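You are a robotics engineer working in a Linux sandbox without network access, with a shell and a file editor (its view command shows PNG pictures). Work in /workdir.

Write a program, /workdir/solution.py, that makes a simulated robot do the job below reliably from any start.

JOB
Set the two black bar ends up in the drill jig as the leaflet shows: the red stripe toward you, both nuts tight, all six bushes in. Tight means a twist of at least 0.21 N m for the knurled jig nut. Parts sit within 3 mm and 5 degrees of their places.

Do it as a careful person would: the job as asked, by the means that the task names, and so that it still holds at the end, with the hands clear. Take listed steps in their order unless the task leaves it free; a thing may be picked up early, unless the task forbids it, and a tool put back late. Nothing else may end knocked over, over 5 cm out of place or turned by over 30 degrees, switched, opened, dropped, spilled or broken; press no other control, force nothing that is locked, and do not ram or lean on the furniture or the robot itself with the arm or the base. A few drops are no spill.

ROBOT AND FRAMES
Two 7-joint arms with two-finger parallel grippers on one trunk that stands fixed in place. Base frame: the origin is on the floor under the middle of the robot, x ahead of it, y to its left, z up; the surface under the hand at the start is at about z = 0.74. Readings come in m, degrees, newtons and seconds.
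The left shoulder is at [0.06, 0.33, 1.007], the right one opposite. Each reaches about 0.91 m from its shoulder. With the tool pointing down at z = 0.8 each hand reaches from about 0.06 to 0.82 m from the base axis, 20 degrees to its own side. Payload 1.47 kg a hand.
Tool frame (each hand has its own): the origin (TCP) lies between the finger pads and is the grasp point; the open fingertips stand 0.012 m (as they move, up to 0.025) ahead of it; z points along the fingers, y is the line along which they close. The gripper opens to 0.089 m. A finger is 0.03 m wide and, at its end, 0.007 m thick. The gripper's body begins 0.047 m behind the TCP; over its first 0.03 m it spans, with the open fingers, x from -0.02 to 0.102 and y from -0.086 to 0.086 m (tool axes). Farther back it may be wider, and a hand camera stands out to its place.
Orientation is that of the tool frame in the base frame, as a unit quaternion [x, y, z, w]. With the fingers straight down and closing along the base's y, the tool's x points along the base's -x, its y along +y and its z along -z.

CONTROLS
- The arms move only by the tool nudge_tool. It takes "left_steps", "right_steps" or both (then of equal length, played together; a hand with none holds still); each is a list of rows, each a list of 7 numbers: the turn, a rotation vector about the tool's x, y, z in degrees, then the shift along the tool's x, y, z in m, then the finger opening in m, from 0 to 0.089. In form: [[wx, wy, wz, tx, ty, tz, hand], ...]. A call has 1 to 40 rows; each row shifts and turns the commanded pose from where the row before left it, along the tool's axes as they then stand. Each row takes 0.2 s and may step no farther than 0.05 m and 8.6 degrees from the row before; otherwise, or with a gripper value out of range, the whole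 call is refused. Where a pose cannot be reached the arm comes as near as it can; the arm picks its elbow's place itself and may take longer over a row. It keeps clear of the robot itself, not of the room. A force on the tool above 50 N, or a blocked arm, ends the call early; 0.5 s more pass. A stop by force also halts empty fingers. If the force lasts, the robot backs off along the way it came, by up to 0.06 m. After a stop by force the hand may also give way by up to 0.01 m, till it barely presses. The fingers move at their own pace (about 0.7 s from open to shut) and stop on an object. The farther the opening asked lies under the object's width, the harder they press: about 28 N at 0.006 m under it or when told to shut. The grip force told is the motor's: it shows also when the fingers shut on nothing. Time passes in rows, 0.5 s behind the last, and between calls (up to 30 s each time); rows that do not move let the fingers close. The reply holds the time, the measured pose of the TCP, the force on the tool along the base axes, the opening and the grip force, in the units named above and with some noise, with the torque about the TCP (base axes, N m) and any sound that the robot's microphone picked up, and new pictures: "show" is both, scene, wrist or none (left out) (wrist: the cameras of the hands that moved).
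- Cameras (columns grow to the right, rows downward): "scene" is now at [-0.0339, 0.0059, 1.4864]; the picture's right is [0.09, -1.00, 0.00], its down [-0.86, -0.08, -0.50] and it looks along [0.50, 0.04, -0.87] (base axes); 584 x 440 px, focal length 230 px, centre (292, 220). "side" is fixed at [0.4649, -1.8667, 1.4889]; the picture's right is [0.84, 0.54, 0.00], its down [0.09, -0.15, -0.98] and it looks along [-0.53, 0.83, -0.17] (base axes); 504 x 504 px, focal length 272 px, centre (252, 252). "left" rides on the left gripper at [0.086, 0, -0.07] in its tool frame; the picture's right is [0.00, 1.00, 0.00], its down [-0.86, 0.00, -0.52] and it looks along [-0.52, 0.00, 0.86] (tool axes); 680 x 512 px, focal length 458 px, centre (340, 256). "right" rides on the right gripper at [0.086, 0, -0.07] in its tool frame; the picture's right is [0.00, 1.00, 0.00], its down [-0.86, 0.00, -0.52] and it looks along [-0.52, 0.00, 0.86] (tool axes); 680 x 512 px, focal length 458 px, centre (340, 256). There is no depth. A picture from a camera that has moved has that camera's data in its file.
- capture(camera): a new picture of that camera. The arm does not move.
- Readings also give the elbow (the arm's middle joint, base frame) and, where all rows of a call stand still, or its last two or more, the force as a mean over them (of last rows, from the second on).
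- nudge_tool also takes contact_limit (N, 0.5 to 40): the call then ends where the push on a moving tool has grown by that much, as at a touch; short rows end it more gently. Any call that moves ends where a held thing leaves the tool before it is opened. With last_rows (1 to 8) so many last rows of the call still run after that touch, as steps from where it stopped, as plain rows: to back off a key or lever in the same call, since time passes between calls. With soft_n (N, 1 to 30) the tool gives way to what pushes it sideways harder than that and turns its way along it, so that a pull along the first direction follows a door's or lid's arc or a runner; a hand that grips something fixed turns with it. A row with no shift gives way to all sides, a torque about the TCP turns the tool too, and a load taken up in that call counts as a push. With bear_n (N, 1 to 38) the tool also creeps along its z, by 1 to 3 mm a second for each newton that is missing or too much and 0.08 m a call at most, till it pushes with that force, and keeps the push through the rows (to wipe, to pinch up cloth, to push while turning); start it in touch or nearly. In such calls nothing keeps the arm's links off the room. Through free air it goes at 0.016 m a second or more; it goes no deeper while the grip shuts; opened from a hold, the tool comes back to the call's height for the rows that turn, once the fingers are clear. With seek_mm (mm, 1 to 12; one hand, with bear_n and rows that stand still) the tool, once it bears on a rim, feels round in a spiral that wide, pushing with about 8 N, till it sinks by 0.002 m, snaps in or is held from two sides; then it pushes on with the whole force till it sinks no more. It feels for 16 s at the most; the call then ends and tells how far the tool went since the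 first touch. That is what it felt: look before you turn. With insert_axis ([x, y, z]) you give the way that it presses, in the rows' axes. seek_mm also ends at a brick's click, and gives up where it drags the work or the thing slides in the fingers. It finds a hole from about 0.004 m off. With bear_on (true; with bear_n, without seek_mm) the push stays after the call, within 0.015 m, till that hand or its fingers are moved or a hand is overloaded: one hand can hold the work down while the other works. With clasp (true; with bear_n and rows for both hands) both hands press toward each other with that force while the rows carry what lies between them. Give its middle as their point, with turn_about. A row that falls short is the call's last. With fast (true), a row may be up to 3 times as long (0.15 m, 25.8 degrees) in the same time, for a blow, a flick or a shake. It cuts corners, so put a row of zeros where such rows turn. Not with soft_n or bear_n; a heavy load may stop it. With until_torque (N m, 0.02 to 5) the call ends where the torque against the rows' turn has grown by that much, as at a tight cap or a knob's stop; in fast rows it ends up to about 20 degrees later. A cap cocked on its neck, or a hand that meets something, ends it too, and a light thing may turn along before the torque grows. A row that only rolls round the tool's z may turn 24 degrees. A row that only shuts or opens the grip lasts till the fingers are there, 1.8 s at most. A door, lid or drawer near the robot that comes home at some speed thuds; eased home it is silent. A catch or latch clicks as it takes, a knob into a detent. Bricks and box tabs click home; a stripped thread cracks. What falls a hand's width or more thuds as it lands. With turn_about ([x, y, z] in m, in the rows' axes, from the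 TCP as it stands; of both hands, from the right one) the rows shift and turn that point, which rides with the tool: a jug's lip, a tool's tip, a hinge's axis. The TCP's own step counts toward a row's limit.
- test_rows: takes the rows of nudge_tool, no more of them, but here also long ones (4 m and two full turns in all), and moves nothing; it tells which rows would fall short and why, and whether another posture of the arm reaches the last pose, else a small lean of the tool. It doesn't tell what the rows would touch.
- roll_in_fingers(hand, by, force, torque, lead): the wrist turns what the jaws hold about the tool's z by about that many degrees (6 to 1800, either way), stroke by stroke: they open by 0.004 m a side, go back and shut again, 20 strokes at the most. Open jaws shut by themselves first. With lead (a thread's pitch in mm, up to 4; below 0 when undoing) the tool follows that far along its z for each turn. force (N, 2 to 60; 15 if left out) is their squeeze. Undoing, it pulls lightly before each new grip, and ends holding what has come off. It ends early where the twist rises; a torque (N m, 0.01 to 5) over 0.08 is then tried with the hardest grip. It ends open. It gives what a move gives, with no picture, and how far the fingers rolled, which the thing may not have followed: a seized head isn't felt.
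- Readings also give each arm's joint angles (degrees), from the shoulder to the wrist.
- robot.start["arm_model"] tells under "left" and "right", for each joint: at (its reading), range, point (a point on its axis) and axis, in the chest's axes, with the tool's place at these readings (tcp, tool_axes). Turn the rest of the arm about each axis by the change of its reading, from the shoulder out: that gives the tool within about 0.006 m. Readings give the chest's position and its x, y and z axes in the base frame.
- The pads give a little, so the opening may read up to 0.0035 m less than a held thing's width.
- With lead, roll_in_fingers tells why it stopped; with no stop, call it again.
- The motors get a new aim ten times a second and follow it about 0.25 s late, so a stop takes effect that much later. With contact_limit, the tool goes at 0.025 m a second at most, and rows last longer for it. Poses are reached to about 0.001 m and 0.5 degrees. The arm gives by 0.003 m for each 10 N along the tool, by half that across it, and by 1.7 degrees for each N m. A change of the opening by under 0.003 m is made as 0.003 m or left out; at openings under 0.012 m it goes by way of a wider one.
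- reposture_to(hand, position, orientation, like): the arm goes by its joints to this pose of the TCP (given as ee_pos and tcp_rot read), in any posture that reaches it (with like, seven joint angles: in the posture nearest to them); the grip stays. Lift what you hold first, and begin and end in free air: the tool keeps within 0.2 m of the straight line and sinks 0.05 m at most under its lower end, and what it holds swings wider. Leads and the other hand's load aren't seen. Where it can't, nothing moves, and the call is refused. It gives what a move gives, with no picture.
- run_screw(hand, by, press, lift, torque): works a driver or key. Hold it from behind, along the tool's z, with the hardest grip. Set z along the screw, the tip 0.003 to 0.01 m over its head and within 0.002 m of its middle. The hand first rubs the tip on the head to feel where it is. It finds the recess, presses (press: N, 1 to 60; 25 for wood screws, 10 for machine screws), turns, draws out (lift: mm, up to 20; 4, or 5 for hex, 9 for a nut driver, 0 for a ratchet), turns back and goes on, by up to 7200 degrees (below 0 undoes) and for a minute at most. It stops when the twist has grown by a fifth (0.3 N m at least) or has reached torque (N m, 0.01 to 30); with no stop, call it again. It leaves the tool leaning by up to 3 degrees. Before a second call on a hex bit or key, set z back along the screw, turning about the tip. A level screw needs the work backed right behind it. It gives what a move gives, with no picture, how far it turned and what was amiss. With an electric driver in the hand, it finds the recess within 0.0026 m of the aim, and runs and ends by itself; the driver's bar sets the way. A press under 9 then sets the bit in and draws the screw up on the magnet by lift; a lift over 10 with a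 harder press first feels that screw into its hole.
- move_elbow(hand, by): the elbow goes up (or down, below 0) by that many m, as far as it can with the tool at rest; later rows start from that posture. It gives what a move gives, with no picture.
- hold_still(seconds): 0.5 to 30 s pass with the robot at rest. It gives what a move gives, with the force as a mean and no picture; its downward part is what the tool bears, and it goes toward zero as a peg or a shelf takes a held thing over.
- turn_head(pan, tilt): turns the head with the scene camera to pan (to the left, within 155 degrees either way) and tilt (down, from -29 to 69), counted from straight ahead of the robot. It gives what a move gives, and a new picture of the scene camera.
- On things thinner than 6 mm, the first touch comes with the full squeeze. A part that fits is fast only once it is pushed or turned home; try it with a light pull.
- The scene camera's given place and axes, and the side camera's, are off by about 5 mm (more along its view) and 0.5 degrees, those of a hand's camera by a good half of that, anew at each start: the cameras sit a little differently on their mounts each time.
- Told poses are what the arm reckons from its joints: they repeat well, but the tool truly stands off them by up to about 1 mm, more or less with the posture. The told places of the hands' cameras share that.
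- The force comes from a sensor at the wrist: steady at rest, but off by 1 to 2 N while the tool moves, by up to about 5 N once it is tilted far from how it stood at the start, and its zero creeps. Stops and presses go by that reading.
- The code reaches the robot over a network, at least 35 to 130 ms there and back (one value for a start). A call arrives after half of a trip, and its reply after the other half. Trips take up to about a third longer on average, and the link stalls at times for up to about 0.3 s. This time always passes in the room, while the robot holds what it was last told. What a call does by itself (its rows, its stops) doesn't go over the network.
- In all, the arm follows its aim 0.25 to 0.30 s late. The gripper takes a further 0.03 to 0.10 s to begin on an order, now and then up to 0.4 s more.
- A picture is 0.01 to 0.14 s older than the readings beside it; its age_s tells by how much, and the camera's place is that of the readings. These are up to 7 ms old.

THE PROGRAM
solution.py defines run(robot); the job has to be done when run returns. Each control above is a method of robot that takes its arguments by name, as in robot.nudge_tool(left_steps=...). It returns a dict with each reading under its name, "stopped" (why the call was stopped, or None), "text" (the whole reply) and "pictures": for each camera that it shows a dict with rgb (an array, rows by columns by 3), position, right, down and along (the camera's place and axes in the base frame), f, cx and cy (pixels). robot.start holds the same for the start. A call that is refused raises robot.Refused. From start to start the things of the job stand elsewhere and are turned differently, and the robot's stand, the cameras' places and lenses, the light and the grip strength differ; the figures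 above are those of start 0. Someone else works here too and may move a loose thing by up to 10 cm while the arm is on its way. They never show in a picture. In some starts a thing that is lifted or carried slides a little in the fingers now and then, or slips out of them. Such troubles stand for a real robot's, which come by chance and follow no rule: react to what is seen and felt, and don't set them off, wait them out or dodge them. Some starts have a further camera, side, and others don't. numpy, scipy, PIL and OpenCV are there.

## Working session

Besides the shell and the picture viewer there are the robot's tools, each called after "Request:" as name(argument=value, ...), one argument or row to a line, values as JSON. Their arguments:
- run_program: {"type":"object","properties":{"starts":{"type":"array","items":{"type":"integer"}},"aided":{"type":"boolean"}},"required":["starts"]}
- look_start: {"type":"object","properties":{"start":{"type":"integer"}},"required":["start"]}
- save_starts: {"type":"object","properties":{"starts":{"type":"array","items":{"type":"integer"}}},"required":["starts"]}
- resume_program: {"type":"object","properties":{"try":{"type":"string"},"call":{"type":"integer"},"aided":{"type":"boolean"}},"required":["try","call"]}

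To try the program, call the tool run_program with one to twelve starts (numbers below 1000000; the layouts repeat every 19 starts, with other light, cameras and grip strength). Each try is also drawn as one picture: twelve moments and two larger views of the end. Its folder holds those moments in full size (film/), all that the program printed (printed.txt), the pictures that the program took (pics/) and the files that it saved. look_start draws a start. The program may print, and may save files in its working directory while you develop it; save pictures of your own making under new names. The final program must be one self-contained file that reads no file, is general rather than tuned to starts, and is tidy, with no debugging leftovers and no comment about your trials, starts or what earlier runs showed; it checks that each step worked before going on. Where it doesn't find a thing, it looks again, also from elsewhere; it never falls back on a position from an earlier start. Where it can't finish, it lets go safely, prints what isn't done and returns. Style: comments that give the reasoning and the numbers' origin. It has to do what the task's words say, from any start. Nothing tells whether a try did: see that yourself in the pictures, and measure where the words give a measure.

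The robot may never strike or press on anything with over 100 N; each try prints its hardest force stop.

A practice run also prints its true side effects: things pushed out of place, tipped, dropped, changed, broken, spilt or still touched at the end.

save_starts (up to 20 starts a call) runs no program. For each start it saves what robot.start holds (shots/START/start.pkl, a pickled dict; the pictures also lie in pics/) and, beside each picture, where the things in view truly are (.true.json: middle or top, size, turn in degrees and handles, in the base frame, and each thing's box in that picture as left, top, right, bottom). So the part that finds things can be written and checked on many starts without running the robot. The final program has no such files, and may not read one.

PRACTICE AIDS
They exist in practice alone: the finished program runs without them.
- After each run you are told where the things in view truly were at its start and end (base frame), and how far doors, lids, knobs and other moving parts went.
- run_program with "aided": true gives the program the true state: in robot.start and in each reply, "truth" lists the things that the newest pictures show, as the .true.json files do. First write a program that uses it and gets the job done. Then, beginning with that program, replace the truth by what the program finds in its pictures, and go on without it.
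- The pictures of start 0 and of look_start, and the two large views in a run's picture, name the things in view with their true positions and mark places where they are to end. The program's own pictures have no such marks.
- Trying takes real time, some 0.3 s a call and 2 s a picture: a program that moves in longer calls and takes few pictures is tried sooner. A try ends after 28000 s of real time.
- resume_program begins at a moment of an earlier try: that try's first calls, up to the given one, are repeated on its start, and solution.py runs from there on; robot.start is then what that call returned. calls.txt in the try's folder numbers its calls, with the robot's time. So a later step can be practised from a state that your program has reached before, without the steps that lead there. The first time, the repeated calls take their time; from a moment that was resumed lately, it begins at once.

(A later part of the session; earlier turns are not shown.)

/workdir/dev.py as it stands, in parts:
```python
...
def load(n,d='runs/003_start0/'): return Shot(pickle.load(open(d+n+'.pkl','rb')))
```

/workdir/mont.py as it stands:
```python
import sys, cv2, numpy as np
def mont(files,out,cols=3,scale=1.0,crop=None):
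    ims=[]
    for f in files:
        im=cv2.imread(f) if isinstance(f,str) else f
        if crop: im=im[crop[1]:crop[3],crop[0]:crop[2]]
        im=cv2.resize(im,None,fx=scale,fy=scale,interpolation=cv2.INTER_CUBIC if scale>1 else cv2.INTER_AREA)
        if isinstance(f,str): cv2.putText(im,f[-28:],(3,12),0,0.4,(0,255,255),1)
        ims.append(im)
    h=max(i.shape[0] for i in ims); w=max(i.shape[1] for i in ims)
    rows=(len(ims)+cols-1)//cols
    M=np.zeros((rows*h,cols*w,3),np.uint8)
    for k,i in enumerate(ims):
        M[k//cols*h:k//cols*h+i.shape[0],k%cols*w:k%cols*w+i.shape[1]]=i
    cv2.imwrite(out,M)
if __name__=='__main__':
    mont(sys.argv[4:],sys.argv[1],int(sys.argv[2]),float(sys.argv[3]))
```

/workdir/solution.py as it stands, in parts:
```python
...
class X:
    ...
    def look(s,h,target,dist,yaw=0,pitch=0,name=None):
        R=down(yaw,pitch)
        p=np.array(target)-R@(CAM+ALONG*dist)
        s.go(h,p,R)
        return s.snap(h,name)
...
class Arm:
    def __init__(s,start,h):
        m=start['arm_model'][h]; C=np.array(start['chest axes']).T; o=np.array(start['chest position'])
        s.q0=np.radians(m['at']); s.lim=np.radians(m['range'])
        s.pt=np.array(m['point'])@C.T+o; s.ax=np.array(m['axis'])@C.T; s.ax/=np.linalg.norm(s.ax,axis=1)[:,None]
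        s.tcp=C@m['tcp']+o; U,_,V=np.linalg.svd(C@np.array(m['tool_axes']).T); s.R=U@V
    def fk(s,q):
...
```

View /workdir/v/a.png

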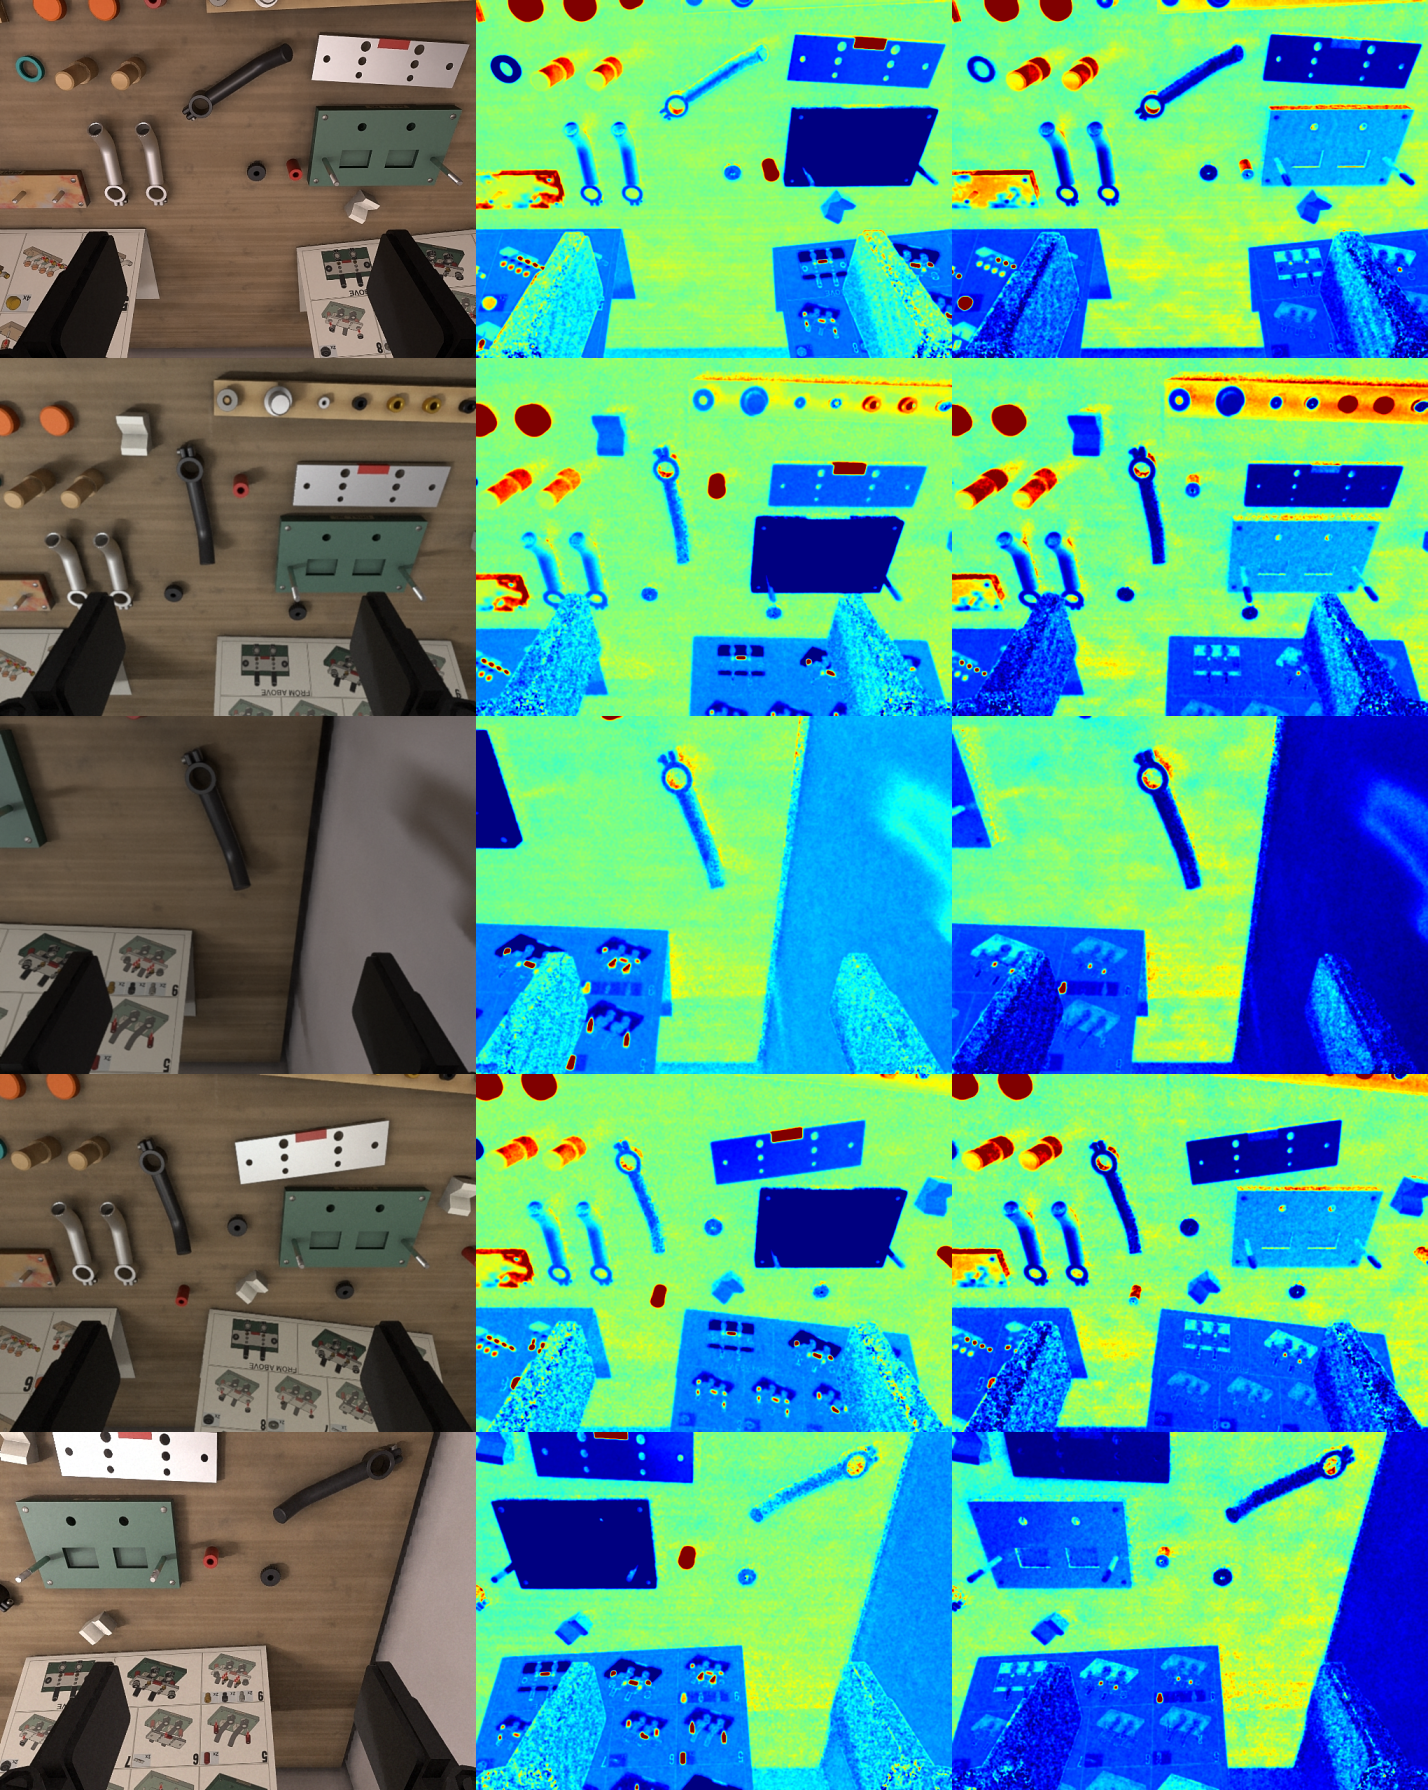

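```bash
cd /workdir
mkdir -p src; cat > build.py <<'E'
import sys,glob
parts=sorted(glob.glob('/workdir/src/p*.py'))+sys.argv[1:]
open('/workdir/solution.py','w').write('\n\n'.join(open(p).read().strip('\n')+'\n' for p in parts))
E
cat > src/p0_head.py <<'E'
"""Sets two black bar ends up in the drill jig, in the order of the leaflet.

Everything is found with the two hand cameras: colour gives a part's rough
place, and its edges, fitted to a model of its shape, give the exact one.
Lengths are in metres and poses are 4 x 4 matrices in the base frame.  The
parts' and the gripper's sizes were measured in close pictures of them.
"""
import cv2
import numpy as np
from scipy.spatial import ConvexHull, cKDTree
from scipy.spatial.transform import Rotation

MM = 0.001
BENCH = 0.74                # height of the bench top
HANDS = ("left", "right")
UP = np.array([0.0, 0.0, 1.0])


class Trouble(Exception):
    """A step didn't work; the text says what was seen or felt."""


# --------------------------------------------------------------------- poses

def pose(x=0.0, y=0.0, z=0.0, yaw=0.0, pitch=0.0, roll=0.0):
    """A shift, and turns in degrees about z, then the new y, then the new x."""
    out = np.eye(4)
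    out[:3, :3] = Rotation.from_euler("ZYX", [yaw, pitch, roll], degrees=True).as_matrix()
    out[:3, 3] = x, y, z
    return out


def tool_pose(x, y, z, yaw=0.0, lean=0.0):
    """Fingers down, the camera facing along yaw; lean lowers the camera's look."""
    return pose(x, y, z, yaw, lean) @ np.diag([-1.0, 1.0, -1.0, 1.0])


def shifted(frame, shift):
    out = frame.copy()
    out[:3, 3] += shift
    return out


def at_height(frame, z):
    return shifted(frame, UP * (z - frame[2, 3]))


def apply(frame, points):
    return points @ frame[:3, :3].T + frame[:3, 3]


def inverse(frame):
    return np.linalg.inv(frame)


def yaw_of(frame):
    return np.degrees(np.arctan2(frame[1, 0], frame[0, 0]))


def turn_between(first, second):
    """The turn from one pose to another, in degrees about the first one's axes."""
    return Rotation.from_matrix(first[:3, :3].T @ second[:3, :3]).as_rotvec(degrees=True)


def distance(first, second):
    return np.linalg.norm(first[:3, 3] - second[:3, 3])


def unit(vectors):
    return vectors / np.maximum(np.linalg.norm(vectors, axis=-1, keepdims=True), 1e-12)
E
cat > src/p1_arm.py <<'E'
# ---------------------------------------------------------------------- arms

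def tip_length(opening):
    """How far the fingertips stand ahead of the TCP: they swing on 55 mm links."""
    return np.sqrt(0.055 ** 2 - (opening / 2 - 0.009) ** 2) - 0.030


def hand_balls(opening):
    """Balls (x, y, z, radius in the tool frame) that enclose the hand."""
    half, tip = opening / 2, tip_length(opening)
    balls = [(-0.042, 0, -0.100, 0.028), (0.088, 0, -0.075, 0.024)]     # back box, camera
    for side in (1, -1):
        balls += [(0, side * (half + 0.004), tip - 0.014, 0.017),       # finger
                  (0, side * (half + 0.026), tip - 0.068, 0.025),       # knuckle
                  (0, side * 0.022, -0.075, 0.036), (0, side * 0.012, -0.125, 0.043)]
    return np.array(balls)


class Arm:
    """One arm's kinematics, for many postures at a time (angles in radians)."""

    # The third joint's angle sets where the elbow is; these are the ones tried.
    SWIVELS = np.radians([0, 20, -20, 40, -40, 60, -60, 80, -80])

    def __init__(self, start, hand):
        model = start["arm_model"][hand]
        chest, origin = np.array(start["chest axes"]).T, np.array(start["chest position"])
        self.zero = np.radians(model["at"])
        self.limits = np.radians(model["range"])
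        self.points = np.array(model["point"]) @ chest.T + origin
        self.axes = unit(np.array(model["axis"]) @ chest.T)
        self.shoulder = self.points[1]
        self.tool = np.eye(4)
        self.tool[:3, :3] = Rotation.from_matrix(chest @ np.array(model["tool_axes"]).T).as_matrix()
        self.tool[:3, 3] = chest @ model["tcp"] + origin

    def forward(self, angles):
        """The tool's poses, and a point on and the direction of each joint's axis."""
        frames = np.tile(np.eye(4), (len(angles), 1, 1))
        points, axes = [], []
        for joint, (point, axis) in enumerate(zip(self.points, self.axes)):
            points.append(frames[:, :3, :3] @ point + frames[:, :3, 3])
            axes.append(frames[:, :3, :3] @ axis)
            cross = np.cross(np.eye(3), axis)
            by = (angles[:, joint] - self.zero[joint])[:, None, None]
            step = np.tile(np.eye(4), (len(angles), 1, 1))
            step[:, :3, :3] += np.sin(by) * cross + (1 - np.cos(by)) * (cross @ cross)
            step[:, :3, 3] = point - step[:, :3, :3] @ point
            frames = frames @ step
        return frames @ self.tool, np.stack(points, 1), np.stack(axes, 1)

    def postures(self, goals):
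        """Angles [goal, swivel, joint] that reach the goals, and which of them do."""
        shape = (len(goals), len(self.SWIVELS))
        goals = np.repeat(np.array(goals), shape[1], axis=0)
        away = goals[:, :2, 3] - self.shoulder[:2]
        angles = np.tile(np.radians([0.0, 15, 0, 100, 0, 65, 0]), (len(goals), 1))
        angles[:, 2] = np.tile(self.SWIVELS, shape[0])
        angles[:, 0] = self.axes[0, 2] * np.arctan2(away[:, 1], away[:, 0]) - angles[:, 2]
        for count in range(30):
            tools, points, axes = self.forward(angles)
            turn = Rotation.from_matrix(goals[:, :3, :3] @ tools[:, :3, :3].transpose(0, 2, 1))
            miss = np.hstack([goals[:, :3, 3] - tools[:, :3, 3], 0.3 * turn.as_rotvec()])
            if count == 0:              # the wrist alone takes up the yaw
                angles[:, 6] = (turn.as_rotvec() * axes[:, 6]).sum(1)
                continue
            moves = np.concatenate([np.cross(axes, tools[:, None, :3, 3] - points), 0.3 * axes], 2)
            moves[:, 2] = 0
            square = moves.transpose(0, 2, 1) @ moves + 1e-4 * np.eye(6)
            step = (moves @ np.linalg.solve(square, miss[..., None]))[..., 0]
            angles += step * np.minimum(1, 0.4 / (np.abs(step).max(1, keepdims=True) + 1e-12))
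        angles = (angles + np.pi) % (2 * np.pi) - np.pi
        # Stay 8 degrees off the stops, so that fine moves remain possible, and
        # keep the elbow bent: near the stretched arm (under 30 degrees) it is clumsy.
        spare = np.minimum(angles - self.limits[:, 0], self.limits[:, 1] - angles).min(1)
        good = (np.abs(miss).max(1) < 2e-4) & (spare > np.radians(8)) & (angles[:, 3] > np.radians(30))
        return angles.reshape(*shape, 7), good.reshape(shape)

    def balls(self, angles, carried):
        """Centres [posture, ball, 3] and radii of the arm and of balls on the tool."""
        tools, points, axes = self.forward(angles)
        shoulder, upper, elbow, wrist, flange = (points[:, i] for i in (1, 2, 3, 4, 6))
        along = axes[:, 4] * np.sign(((wrist - elbow) * axes[:, 4]).sum(1))[:, None]
        corner = wrist - 0.3425 * along             # where the forearm's axis begins
        head = flange - 0.097 * tools[:, :3, 2]     # the top of the last joint
        # The links bulge out sideways at the joints, each to one side of the arm.
        links = [(shoulder, 0.09), (0.7 * shoulder + 0.3 * upper + 0.06 * axes[:, 1], 0.065),
                 (0.3 * shoulder + 0.7 * upper, 0.06), (elbow - 0.03 * axes[:, 3], 0.06),
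                 (elbow + 0.07 * axes[:, 3], 0.06), (corner + 0.06 * axes[:, 3], 0.06),
                 (corner + 0.09 * along, 0.065), (corner + 0.18 * along, 0.055),
                 (wrist - 0.07 * along - 0.055 * axes[:, 5], 0.055),
                 (wrist - 0.06 * axes[:, 5], 0.055), (wrist + 0.012 * axes[:, 5], 0.052),
                 (head + 0.008 * axes[:, 5], 0.052), (flange - 0.03 * tools[:, :3, 2], 0.046)]
        on_tool = carried[:, :3] @ tools[:, :3, :3].transpose(0, 2, 1) + tools[:, None, :3, 3]
        centres = np.concatenate([np.stack([c for c, _ in links], 1), on_tool], 1)
        return centres, np.concatenate([[r for _, r in links], carried[:, 3]])
E
cat > t_arm.py <<'E'
exec(open('src/p0_head.py').read()); exec(open('src/p1_arm.py').read())
import pickle,time
np.set_printoptions(precision=3,suppress=True,linewidth=160)
st=pickle.load(open('shots/0/start.pkl','rb')); a=Arm(st,'left')
c,r=a.balls(np.radians([[17.6,-56.4,-37.4,181.2,-15.4,46.6,109.3]]),hand_balls(.089)); print(c[0,:,1]+r)
t=time.time(); q,g=a.postures([tool_pose(.25,.05,.8,y) for y in range(0,360,15)]); print(time.time()-t,g.sum(1))
c,r=a.balls(q[6],hand_balls(.03)); print(np.c_[np.degrees(q[6]),(c[:,:,1]+r).max(1),g[6]])
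for p in [(.5,.1,.8),(.49,.484,.77),(.3,.35,1.32)]:
  q,g=a.postures([tool_pose(*p,107)]); c,r=a.balls(q[0],hand_balls(.04)); print(np.c_[np.degrees(q[0]),(c[:,:,1]+r).max(1),(c[:,:,1]+r).argmax(1),g[0]])
for i in range(19):
    st=pickle.load(open(f'shots/{i}/start.pkl','rb')); a=Arm(st,'left'); c,r=a.balls(a.zero[None],hand_balls(.089)); print(i,'%.3f'%(c[0,:,1]+r).max(),end='; ')
E
python3 t_arm.py
```

```text
[0.42  0.474 0.442 0.461 0.547 0.573 0.503 0.469 0.393 0.37  0.435 0.427 0.392 0.31  0.417 0.319 0.35  0.354 0.375 0.293 0.313 0.343 0.368]
0.03485298156738281 [8 9 9 9 9 9 9 9 9 9 9 9 9 9 9 9 8 8 9 7 3 5 8 9]
[[  55.848   -5.708    0.     155.468   -0.008   30.247  -34.175    0.436    1.   ]
 [  36.505   -6.055   20.     155.445    4.092   30.318  -37.162    0.449    1.   ]
 [  75.192   -6.05   -20.     155.438   -4.105   30.319  -31.189    0.42     1.   ]
 [  17.318   -7.319   40.     155.34     9.25    30.615  -40.921    0.456    1.   ]
 [  94.384   -7.308  -40.     155.327   -9.25    30.616  -27.436    0.425    1.   ]
 [  -1.411  -10.667   60.     154.984   17.792   31.643  -47.155    0.455    1.   ]
 [ 113.121  -10.646  -60.     154.969  -17.769   31.641  -21.214    0.439    1.   ]
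 [ -32.947 -103.95    80.     147.666   89.194  107.091  -89.533    0.42     1.   ]
 [ 144.673 -103.941  -80.     147.647  -89.198  107.086   21.186    0.522    1.   ]]
[[ 27.623  19.302   0.    122.093  -0.003  38.612 -45.405   0.435   1.      1.   ]
 [  8.062  20.529  20.    121.904 -10.934  39.231 -37.635   0.45    1.      1.   ]
 [ 47.184  20.533 -20.    121.896  10.93   39.233 -53.176   0.42    0.      1.   ]
 [-11.096  25.03   40.    121.182 -24.119  41.725 -28.402   0.461   1.      1.   ]
 [ 66.342  25.04  -40.    121.168  24.122  41.73  -62.411   0.42    0.      1.   ]
 [-28.534  36.276  60.    119.431 -42.62   49.176 -16.141   0.497   4.      1.   ]
 [ 83.778  36.293 -60.    119.41   42.629  49.188 -74.672   0.42    0.      1.   ]
 [-39.87   61.398  80.    116.636 -67.416  69.459  -2.967   0.559   5.      1.   ]
 [ 95.11   61.415 -80.    116.614  67.426  69.474 -87.84    0.42    0.      1.   ]]
[[ -19.667   17.491    0.     131.537   -0.005   30.978  -92.693    0.552   13.       1.   ]
 [ -40.257   18.684   20.     131.307  -12.06    31.638  -83.954    0.552   13.       1.   ]
 [   0.924   18.688  -20.     131.3     12.053   31.641 -101.433    0.552   13.       1.   ]
 [ -60.632   23.16    40.     130.433  -26.616   34.355  -73.537    0.595    5.       1.   ]
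 [  21.3     23.169  -40.     130.419   26.616   34.361 -111.852    0.552   13.       1.   ]
 [ -79.66    34.987   60.     128.347  -46.897   42.854  -59.788    0.662    5.       1.   ]
 [  40.327   35.004  -60.     128.327   46.904   42.866 -125.601    0.552   13.       1.   ]
 [ -92.709   64.196   80.     125.331  -73.373   67.713  -46.005    0.748    5.       1.   ]
 [  53.373   64.213  -80.     125.31    73.38    67.727 -139.378    0.552   13.       1.   ]]
[[  -4.716  -22.014    0.      74.857   -0.001  127.163  -77.748    0.455    4.       1.   ]
 [ -44.969  -24.859   20.      74.407   10.607  128.645  -93.055    0.42     0.       1.   ]
 [  35.531  -24.85   -20.      74.399  -10.606  128.642  -62.447    0.53     5.       1.   ]
 [ -79.486  -28.04    40.      73.341   18.858  129.43  -105.628    0.421   13.       0.   ]
 [  70.033  -28.02   -40.      73.323  -18.847  129.425  -49.888    0.587    5.       0.   ]
 [-116.544  -45.864   60.      84.553   32.964  125.909 -129.199    0.464   13.       0.   ]
 [ 107.106  -45.828  -60.      84.514  -32.95   125.91   -26.325    0.643    5.       0.   ]
 [ -84.688  -10.26    80.     106.143   16.392   79.293 -102.33     0.42     0.       0.   ]
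 [  75.282  -10.312  -80.     106.127  -16.458   79.309  -52.988    0.519    5.       0.   ]]
0 0.507; 1 0.542; 2 0.582; 3 0.496; 4 0.535; 5 0.491; 6 0.491; 7 0.441; 8 0.490; 9 0.549; 10 0.495; 11 0.491; 12 0.582; 13 0.493; 14 0.525; 15 0.487; 16 0.420; 17 0.420; 18 0.468; 
```

```bash
cd /workdir; cat > src/p2_shapes.py <<'E'
# -------------------------------------------------------------------- shapes

class Shape:
    """A rigid thing, given in mm: convex solids, and the edges that show in pictures."""

    def __init__(self):
        self.solids, self.rods = [], []
        self.points, self.tangents, self.skin = (np.zeros((0, 3)) for _ in range(3))

    def solid(self, corners):
        corners = np.array(corners, float) * MM
        hull = ConvexHull(corners)
        self.solids.append((corners, np.unique(hull.equations.round(7), axis=0)))
        for a, b, c in corners[hull.simplices]:     # points 3 mm apart, to keep clear of
            count = int(max(np.linalg.norm(v) for v in (b - a, c - a, c - b)) / (3 * MM)) + 2
            u, v = (g.ravel() for g in np.meshgrid(*[np.linspace(0, 1, count)] * 2))
            inside = u + v < 1.001
            self.skin = np.vstack([self.skin, a + np.outer(u[inside], b - a) + np.outer(v[inside], c - a)])
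        _, first = np.unique((self.skin / (2.5 * MM)).round(), axis=0, return_index=True)
        self.skin = self.skin[first]
        return self

    def box(self, xs, ys, zs):
        return self.solid([(x, y, z) for x in xs for y in ys for z in zs])

    def rod(self, start, end, radius, outline=True):
        """A cylinder; its outline is an edge that depends on where it is seen from."""
        start, end = np.array(start, float), np.array(end, float)
        ring = radius * self._circle(end - start, 20)
        if outline:
            self.rods.append((start * MM, end * MM, radius * MM))
        return self.solid(np.vstack([start + ring, end + ring]))

    def post(self, low, high, radius, outline=True):
        return self.rod((0, 0, low), (0, 0, high), radius, outline)

    def rim(self, centre, radius, axis=UP):
        """A round edge."""
        ring = self._circle(np.array(axis, float), int(16 + 2.5 * radius))
        return self._edge((centre + radius * ring) * MM, np.cross(unit(np.array(axis, float)), ring))

    def line(self, *corners):
        """Straight edges from corner to corner."""
        corners = np.array(corners, float)
        for start, end in zip(corners, corners[1:]):
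            count = int(2 * np.sqrt(np.linalg.norm(end - start)))
            points = start + np.outer((np.arange(count) + 1) / (count + 1), end - start)
            self._edge(points * MM, np.tile(unit(end - start), (count, 1)))
        return self

    def rectangle(self, xs, ys, z):
        return self.line(*[(xs[i], ys[j], z) for i, j in ((0, 0), (1, 0), (1, 1), (0, 1), (0, 0))])

    def _edge(self, points, tangents):
        self.points = np.vstack([self.points, points])
        self.tangents = np.vstack([self.tangents, tangents])
        return self

    @staticmethod
    def _circle(axis, count):
        first = unit(np.cross(axis, (0.0, 1.0, 0.0)))
        angles = np.linspace(0, 2 * np.pi, count, endpoint=False)
        return np.outer(np.cos(angles), first) + np.outer(np.sin(angles), np.cross(unit(axis), first))

    def edges(self, eye):
        """Points on the edges that are seen from eye, and the edges' directions there."""
        points, tangents = [self.points], [self.tangents]
        for start, end, radius in self.rods:
            axis = unit(end - start)
            toward = eye - start - axis * ((eye - start) @ axis)
            slant = radius / np.linalg.norm(toward)
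            if slant < 0.5:             # else it is seen end on
                count = int(2 * np.sqrt(np.linalg.norm(end - start) / MM))
                spine = start + np.outer((np.arange(count) + 1) / (count + 1), end - start)
                beside = np.sqrt(1 - slant ** 2) * np.cross(axis, unit(toward))
                points += [spine + radius * (slant * unit(toward) + side * beside) for side in (1, -1)]
                tangents += [np.tile(axis, (2 * count, 1))]
        points, tangents = np.vstack(points), np.vstack(tangents)
        seen = ~self.hides(points, eye, -0.25 * MM)
        return points[seen], tangents[seen]

    def hides(self, points, eye, grown):
        """Which lines of sight, from the points to eye, pass through the solids."""
        hidden = np.zeros(len(points), bool)
        for _, planes in self.solids:
            outside = points @ planes[:, :3].T + planes[:, 3] - grown
            rate = (eye - points) @ planes[:, :3].T
            cross = -outside / np.where(np.abs(rate) < 1e-12, 1e-12, rate)
            enter = np.where(rate < 0, cross, 0).max(1)
            leave = np.where(rate >= 0, cross, 1).min(1)
            hidden |= np.maximum(enter, 0) < np.minimum(leave, 1)
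        return hidden


def finger_shape(opening):
    """The fingers and their links, in the tool frame."""
    half, tip = opening / 2 / MM, tip_length(opening) / MM
    shape = Shape()
    for side in (1, -1):
        shape.solids += [Shape.corners_only(corners) for corners in ()]
    return shape
E
python3 - <<'E'
s=open('/workdir/src/p2_shapes.py').read()
s=s[:s.index('def finger_shape')]
# skin is made on demand
a=s.index("        for a, b, c in corners[hull.simplices]"); b=s.index("        return self\n\n    def box")
s=s[:a]+s[b:]
s=s.replace("""        self.points, self.tangents, self.skin = (np.zeros((0, 3)) for _ in range(3))
""","""        self.points, self.tangents = np.zeros((0, 3)), np.zeros((0, 3))
""").replace("""        hull = ConvexHull(corners)
        self.solids.append((corners, np.unique(hull.equations.round(7), axis=0)))
""","""        self.solids.append((corners, np.unique(ConvexHull(corners).equations.round(7), axis=0)))
""")
s=s.replace("""    def edges(self, eye):""",'''    @cached_property
    def skin(self):
        """Points about 2.5 mm apart all over the solids, to keep the fingers clear of."""
        points = []
        for corners, _ in self.solids:
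            for a, b, c in corners[ConvexHull(corners).simplices]:
                count = int(max(np.linalg.norm(v) for v in (b - a, c - a, c - b)) / (2.5 * MM)) + 2
                u, v = (grid.ravel() for grid in np.meshgrid(*[np.linspace(0, 1, count)] * 2))
                inside = u + v < 1.001
                points.append(a + np.outer(u[inside], b - a) + np.outer(v[inside], c - a))
        points = np.vstack(points)
        return points[np.unique((points / (2 * MM)).round(), axis=0, return_index=True)[1]]

    def edges(self, eye):''')
s+='''def finger_shape(opening):
    """The fingers and their links, in the tool frame."""
    half, tip = opening / 2 / MM, tip_length(opening) / MM
    shape = Shape()
    for side in (1, -1):
        shape.box((-16, 16), (side * half, side * (half + 7)), (tip - 42, tip))
        shape.box((-8, 8), (side * half, side * (half + 13)), (tip - 42, tip - 10))
        shape.solid([(x, side * (half + y), tip - z) for x in (-15, 15)
                     for y, z in ((0, 38), (17, 38), (50, 62), (40, 80), (-8, 70))])
    return shape


# The jig's frame lies in the middle of the base's top, x away from the robot.
# A part's frame lies in the middle of its underside.
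JIG_TOP = BENCH + 20 * MM
HOLE_X, POCKET_X, LANE_Y = -37.5, 14.5, 35      # spigot hole and saddle pocket of a bar end
STUD_Y, STUD_TOP = 82, 71                       # the studs stand beside the pockets
BLOCK_TOP = BENCH + 21 * MM


def jig_shape():
    shape = Shape().box((-62.5, 62.5), (-100, 100), (-20, 0)).rectangle((-62.5, 62.5), (-100, 100), 0)
    for side in (1, -1):
        lane, stud = side * LANE_Y, side * STUD_Y
        shape.rim((HOLE_X, lane, 0), 6.2)
        shape.rectangle((POCKET_X - 15.5, POCKET_X + 15.5), (lane - 22.5, lane + 22.5), 0)
        shape.rod((POCKET_X, stud, 0), (POCKET_X, stud, STUD_TOP - 1), 4)
        shape.rim((POCKET_X, stud, STUD_TOP), 3)
    return shape


def plate_shape():
    shape = Shape().box((-28, 28), (-97, 97), (0, 12)).rectangle((-28, 28), (-97, 97), 12)
    shape.line((-28, -20, 12), (-18, -20, 12), (-18, 20, 12), (-28, 20, 12))    # the red stripe
    for side in (1, -1):
        shape.rim((0, side * STUD_Y, 12), 4.5)
        for x, radius in ((-18, 6.2), (0, 5.2), (18, 4.2)):
            shape.rim((x, side * LANE_Y, 12), radius)
    return shape


def saddle_shape():
    """The groove runs along x."""
    shape = Shape()
    for side in (1, -1):
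        section = [(0, 0), (side * 22, 0), (side * 22, 28), (side * 13.8, 28), (0, 13.8)]
        shape.solid([(x, y, z) for x in (-15, 15) for y, z in section])
        for x in (-15, 15):
            shape.line(*[(x, y, z) for y, z in section])
        for y, z in section[1:4]:
            shape.line((-15, y, z), (15, y, z))
    return shape


def bar_shape():
    """The frame lies under the clamp ring; the tube runs along x and bends up by 40 degrees."""
    shape = Shape().post(0, 24, 16.3).rim((0, 0, 24), 16.1).rim((0, 0, 24), 12)
    shape.box((-28, -15), (-8, 8), (3, 21))                                     # the clamp's lugs
    knee, rise = np.array([98.2, 0, 12.5]), np.array([0.76, 0, 0.65])
    shape.rod((17, 0, 12.5), knee - (12, 0, 0), 11).rod(knee + 10 * rise, knee + 44 * rise, 11)
    shape.rod(knee - (12, 0, 0), knee + 10 * rise, 10.5, outline=False)
    return shape.rim(knee + 45.4 * rise, 9.8, rise)


def ring_shape(low, high, radius, face, bore):
    """A bored cylinder; face and bore are the radii of its flat ends, inside the chamfers."""
    shape = Shape().post(low, high, radius)
    return shape.rim((0, 0, high), face).rim((0, 0, high), bore).rim((0, 0, low), face).rim((0, 0, low), bore)


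def spigot_shape():
    shape = Shape().post(0, 15, 6).post(15, 25.5, 15).post(25.5, 46, 11).post(46, 48, 9, outline=False)
    return shape.rim((0, 0, 48), 9).rim((0, 0, 25.5), 14.8)


JIG = jig_shape()
BLOCK = Shape().box((-18, 18), (-220, 220), (-21, 0)).rectangle((-18, 18), (-220, 220), 0)
'''
open('/workdir/src/p2_shapes.py','w').write(s)
h=open('/workdir/src/p0_head.py').read().replace("import cv2\n","from functools import cached_property\n\nimport cv2\n")
open('/workdir/src/p0_head.py','w').write(h)
E
cat > src/p3_view.py <<'E'
# ------------------------------------------------------------------ pictures

class Camera:
    """What is learnt about a hand's camera in the course of the job."""

    def __init__(self):
        self.mount = np.eye(4)      # its true pose in the frame that the robot tells for it
        self.wood = None            # the bench's colour in it


class View:
    """One picture of a hand's camera."""

    def __init__(self, picture, camera, tool, opening):
        self.camera, self.tool = camera, tool
        self.fingers = finger_shape(opening)
        self.rgb = cv2.GaussianBlur(np.asarray(picture["rgb"], np.float32), (0, 0), 0.7)
        self.focal = picture["f"]
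        self.centre = np.array([picture["cx"], picture["cy"]]) - 0.5    # of pixel centres
        self.told = np.eye(4)
        axes = np.array([picture[name] for name in ("right", "down", "along")]).T
        self.told[:3, :3] = Rotation.from_matrix(axes).as_matrix()
        self.told[:3, 3] = picture["position"]

    @property
    def frame(self):
        return self.told @ self.camera.mount

    @property
    def eye(self):
        return self.frame[:3, 3]

    def project(self, points):
        """Pixels (column, row) and depths of points."""
        frame = self.frame
        local = (points - frame[:3, 3]) @ frame[:3, :3]
        depth = np.maximum(local[..., 2], 1e-3)
        return local[..., :2] / depth[..., None] * self.focal + self.centre, depth

    def ground(self, pixels, z):
        """Where the lines of sight through pixels meet the height z."""
        flat = (np.asarray(pixels, float) - self.centre) / self.focal
        rays = np.concatenate([flat, np.ones_like(flat[..., :1])], -1) @ self.frame[:3, :3].T
        return self.eye + rays * (z - self.eye[2]) / rays[..., 2:]

    def inside(self, pixels, border=3):
        return ((pixels >= border) & (pixels < np.array(self.rgb.shape[1::-1]) - 1 - border)).all(-1)

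    def sample(self, image, points):
        """An image's values at a grid of points; 0 outside of the picture."""
        pixels = np.clip(self.project(points)[0], -9, 9999).astype(np.float32)
        return cv2.remap(image.astype(np.float32), pixels[..., 0], pixels[..., 1], cv2.INTER_LINEAR)

    def silhouette(self, shape, frame, grown=0):
        """The pixels that a shape covers."""
        mask = np.zeros(self.rgb.shape[:2], np.uint8)
        for corners, _ in shape.solids:
            pixels = np.clip(self.project(apply(frame, corners))[0], -2000, 2000)
            cv2.fillConvexPoly(mask, cv2.convexHull((pixels * 16).round().astype(np.int32)), 1, shift=4)
        return grow(mask, grown)

    @cached_property
    def clear(self):
        """The pixels that the hand's own fingers leave free (12 px: the mount may be off)."""
        return ~self.silhouette(self.fingers, self.tool, 12)

    @cached_property
    def colour(self):
        """Per pixel log(R/G), log(G/B) and log brightness, less those of the bench.

        The two ratios stay the same in a shadow, and the bench takes out the
        camera's colour cast.  The bench is the commonest colour that is brownish.
        """
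        logs = np.log(cv2.GaussianBlur(self.rgb, (0, 0), 0.7) + 3)
        colour = np.dstack([logs[..., 0] - logs[..., 1], logs[..., 1] - logs[..., 2], logs.mean(2)])
        if self.camera.wood is None:
            free = colour[self.clear]
            counts, reds, yellows = np.histogram2d(free[:, 0], free[:, 1], 50, [[0.03, 0.53], [0.13, 0.63]])
            i, j = np.unravel_index(cv2.GaussianBlur(counts, (0, 0), 1.5).argmax(), counts.shape)
            wood = (np.abs(free[:, :2] - (reds[i], yellows[j])) < 0.05).all(1)
            self.camera.wood = np.median(free[wood], axis=0)
        return colour - self.camera.wood

    def mask(self, name):
        """The pixels of a colour.  The bench's own grain stays within 0.06 in both ratios."""
        red, yellow, _ = np.moveaxis(self.colour, 2, 0)
        masks = {"bench": lambda: (np.abs(red) < 0.085) & (np.abs(yellow) < 0.085),
                 "green": lambda: red < -0.26,                              # the jig's base: -0.45
                 "red": lambda: (red > 0.35) & (yellow < 0.3),              # not orange or brass
                 "grey": lambda: (yellow < -0.1) & (red > -0.26) & (red < 0.1),   # black to white
                 "pale": lambda: (yellow > 0.075) & (np.abs(red - 0.1) < 0.25)}  # beech, brass
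        return masks[name]() & self.clear


def grow(mask, by):
    """A mask grown by some pixels, or shrunk if that is negative."""
    disc = cv2.getStructuringElement(cv2.MORPH_ELLIPSE, (2 * abs(by) + 1,) * 2)
    return (cv2.dilate if by > 0 else cv2.erode)(mask.astype(np.uint8), disc) > 0


def blobs(mask, least):
    """The connected pieces of a mask that have at least so many pixels, the largest first."""
    count, labels, stats, _ = cv2.connectedComponentsWithStats(mask.astype(np.uint8))
    order = 1 + np.argsort(-stats[1:, cv2.CC_STAT_AREA])
    return [labels == i for i in order if stats[i, cv2.CC_STAT_AREA] >= least]


# A map of the bench, with a cell every 2 mm, over all that the arms can reach.
CELL = 2 * MM
MAP = np.stack(np.meshgrid(np.arange(0.1, 1.0, CELL), np.arange(-0.55, 0.8, CELL), [0.0],
                           indexing="ij"), -1)[:, :, 0]


def chart(views, name, z):
    """The cells of the map that have a colour in any of the views, at the height z."""
    return np.any([view.sample(view.mask(name), MAP + UP * z) > 0.5 for view in views], axis=0)
E
cat > lib.py <<'E'
import glob,pickle,json,time,sys,os
for _f in sorted(glob.glob('/workdir/src/p*.py')): exec(compile(open(_f).read(),_f,'exec'))
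from mont import mont
np.set_printoptions(precision=4,suppress=True,linewidth=170)
def tool_of(r,h):
    T=np.eye(4);T[:3,:3]=Rotation.from_quat(r[h+'_tcp_rot']).as_matrix();T[:3,3]=r[h+'_ee_pos'];return T
def start_views(i):
    st=pickle.load(open(f'/workdir/shots/{i}/start.pkl','rb'))
    return st,[View(st['pictures'][h],Camera(),tool_of(st,h),.089) for h in HANDS]
def bgr(v,g=.75): return (255*(np.clip(v.rgb,0,255)/255)**g).astype(np.uint8)[:,:,::-1].copy()
E
cat > t_room.py <<'E'
from lib import *
ims=[]
for i in range(19):
    st,V=start_views(i)
    bench=chart(V,'bench',BENCH); grey=chart(V,'grey',BENCH); green=chart(V,'green',JIG_TOP)
    main=blobs(grow(grow(bench,-2),2),1)[0]
    rows=main.any(1); edge=np.where(main,MAP[...,1],-1).max(1)[rows]
    g=blobs(green,1)[0]
    print(i,'edge',np.percentile(edge,[30,50,70,90]),'wood',V[0].camera.wood,V[1].camera.wood,'jig',MAP[g][:,:2].min(0),MAP[g][:,:2].max(0))
    im=np.zeros(bench.shape+(3,),np.uint8); im[grey]=(200,200,200); im[bench]=(60,100,150); im[green]=(0,200,0)
    ims.append(im)
mont(ims,'v/a.png',5,.5)
E
python3 t_room.py
```

```text
0 edge [0.53  0.532 0.532 0.532] wood [0.1852 0.2256 4.4592] [0.1766 0.2051 4.554 ] jig [0.396 0.012] [0.522 0.218]
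1 edge [0.53  0.532 0.532 0.532] wood [0.173  0.2361 4.2411] [0.1898 0.2472 4.3654] jig [0.394 0.01 ] [0.518 0.216]
2 edge [0.5158 0.566  0.58   0.58  ] wood [0.1693 0.2636 4.5514] [0.1884 0.2648 4.7265] jig [0.49  0.054] [0.62  0.258]
3 edge [0.435 0.47  0.52  0.53 ] wood [0.1898 0.284  4.7315] [0.2091 0.2822 4.7572] jig [0.444 0.004] [0.572 0.208]
4 edge [0.499 0.53  0.532 0.532] wood [0.182  0.249  4.5068] [0.1888 0.2563 4.5734] jig [ 0.392 -0.004] [0.518 0.208]
5 edge [0.468 0.48  0.48  0.48 ] wood [0.2273 0.2509 4.607 ] [0.164  0.2124 4.6806] jig [ 0.394 -0.048] [0.52  0.164]
6 edge [0.398 0.448 0.478 0.48 ] wood [0.1425 0.2363 4.4929] [0.1779 0.2547 4.5728] jig [ 0.494 -0.044] [0.624 0.168]
7 edge [0.48  0.48  0.48  0.482] wood [0.1936 0.2869 4.471 ] [0.191  0.2862 4.7494] jig [ 0.396 -0.044] [0.522 0.162]
8 edge [0.584 0.584 0.584 0.584] wood [0.1874 0.2068 4.5164] [0.188  0.2306 4.726 ] jig [0.492 0.038] [0.62  0.262]
9 edge [0.054 0.518 0.534 0.536] wood [0.1973 0.269  4.4589] [0.2483 0.2478 4.5334] jig [0.44  0.004] [0.568 0.224]
10 edge [0.53  0.532 0.532 0.532] wood [0.2322 0.306  4.3222] [0.2062 0.3012 4.6086] jig [0.444 0.008] [0.572 0.214]
11 edge [0.434 0.478 0.482 0.482] wood [0.1991 0.2596 4.4709] [0.1865 0.2628 4.5428] jig [ 0.492 -0.064] [0.624 0.168]
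12 edge [0.5192 0.574  0.582  0.582 ] wood [0.1983 0.3084 3.878 ] [0.2191 0.2654 4.4759] jig [0.444 0.052] [0.576 0.26 ]
13 edge [0.4216 0.472  0.488  0.488 ] wood [0.2259 0.2973 4.445 ] [0.1794 0.268  4.439 ] jig [ 0.442 -0.052] [0.572 0.172]
14 edge [0.582 0.582 0.582 0.582] wood [0.1988 0.204  4.5825] [0.1902 0.2376 4.4015] jig [0.392 0.06 ] [0.518 0.264]
15 edge [0.468 0.484 0.484 0.484] wood [0.2484 0.281  4.4612] [0.1569 0.2334 4.5364] jig [ 0.49  -0.058] [0.618 0.166]
16 edge [0.48 0.48 0.48 0.48] wood [0.1706 0.2095 4.4534] [0.2044 0.1962 4.7716] jig [ 0.49  -0.054] [0.628 0.178]
17 edge [0.4868 0.534  0.534  0.536 ] wood [0.1406 0.2119 4.6612] [0.13   0.204  4.7546] jig [0.44 0.01] [0.57  0.222]
18 edge [0.536 0.536 0.536 0.536] wood [0.1571 0.2131 4.5859] [0.1841 0.2559 4.5695] jig [0.44  0.012] [0.568 0.232]
```

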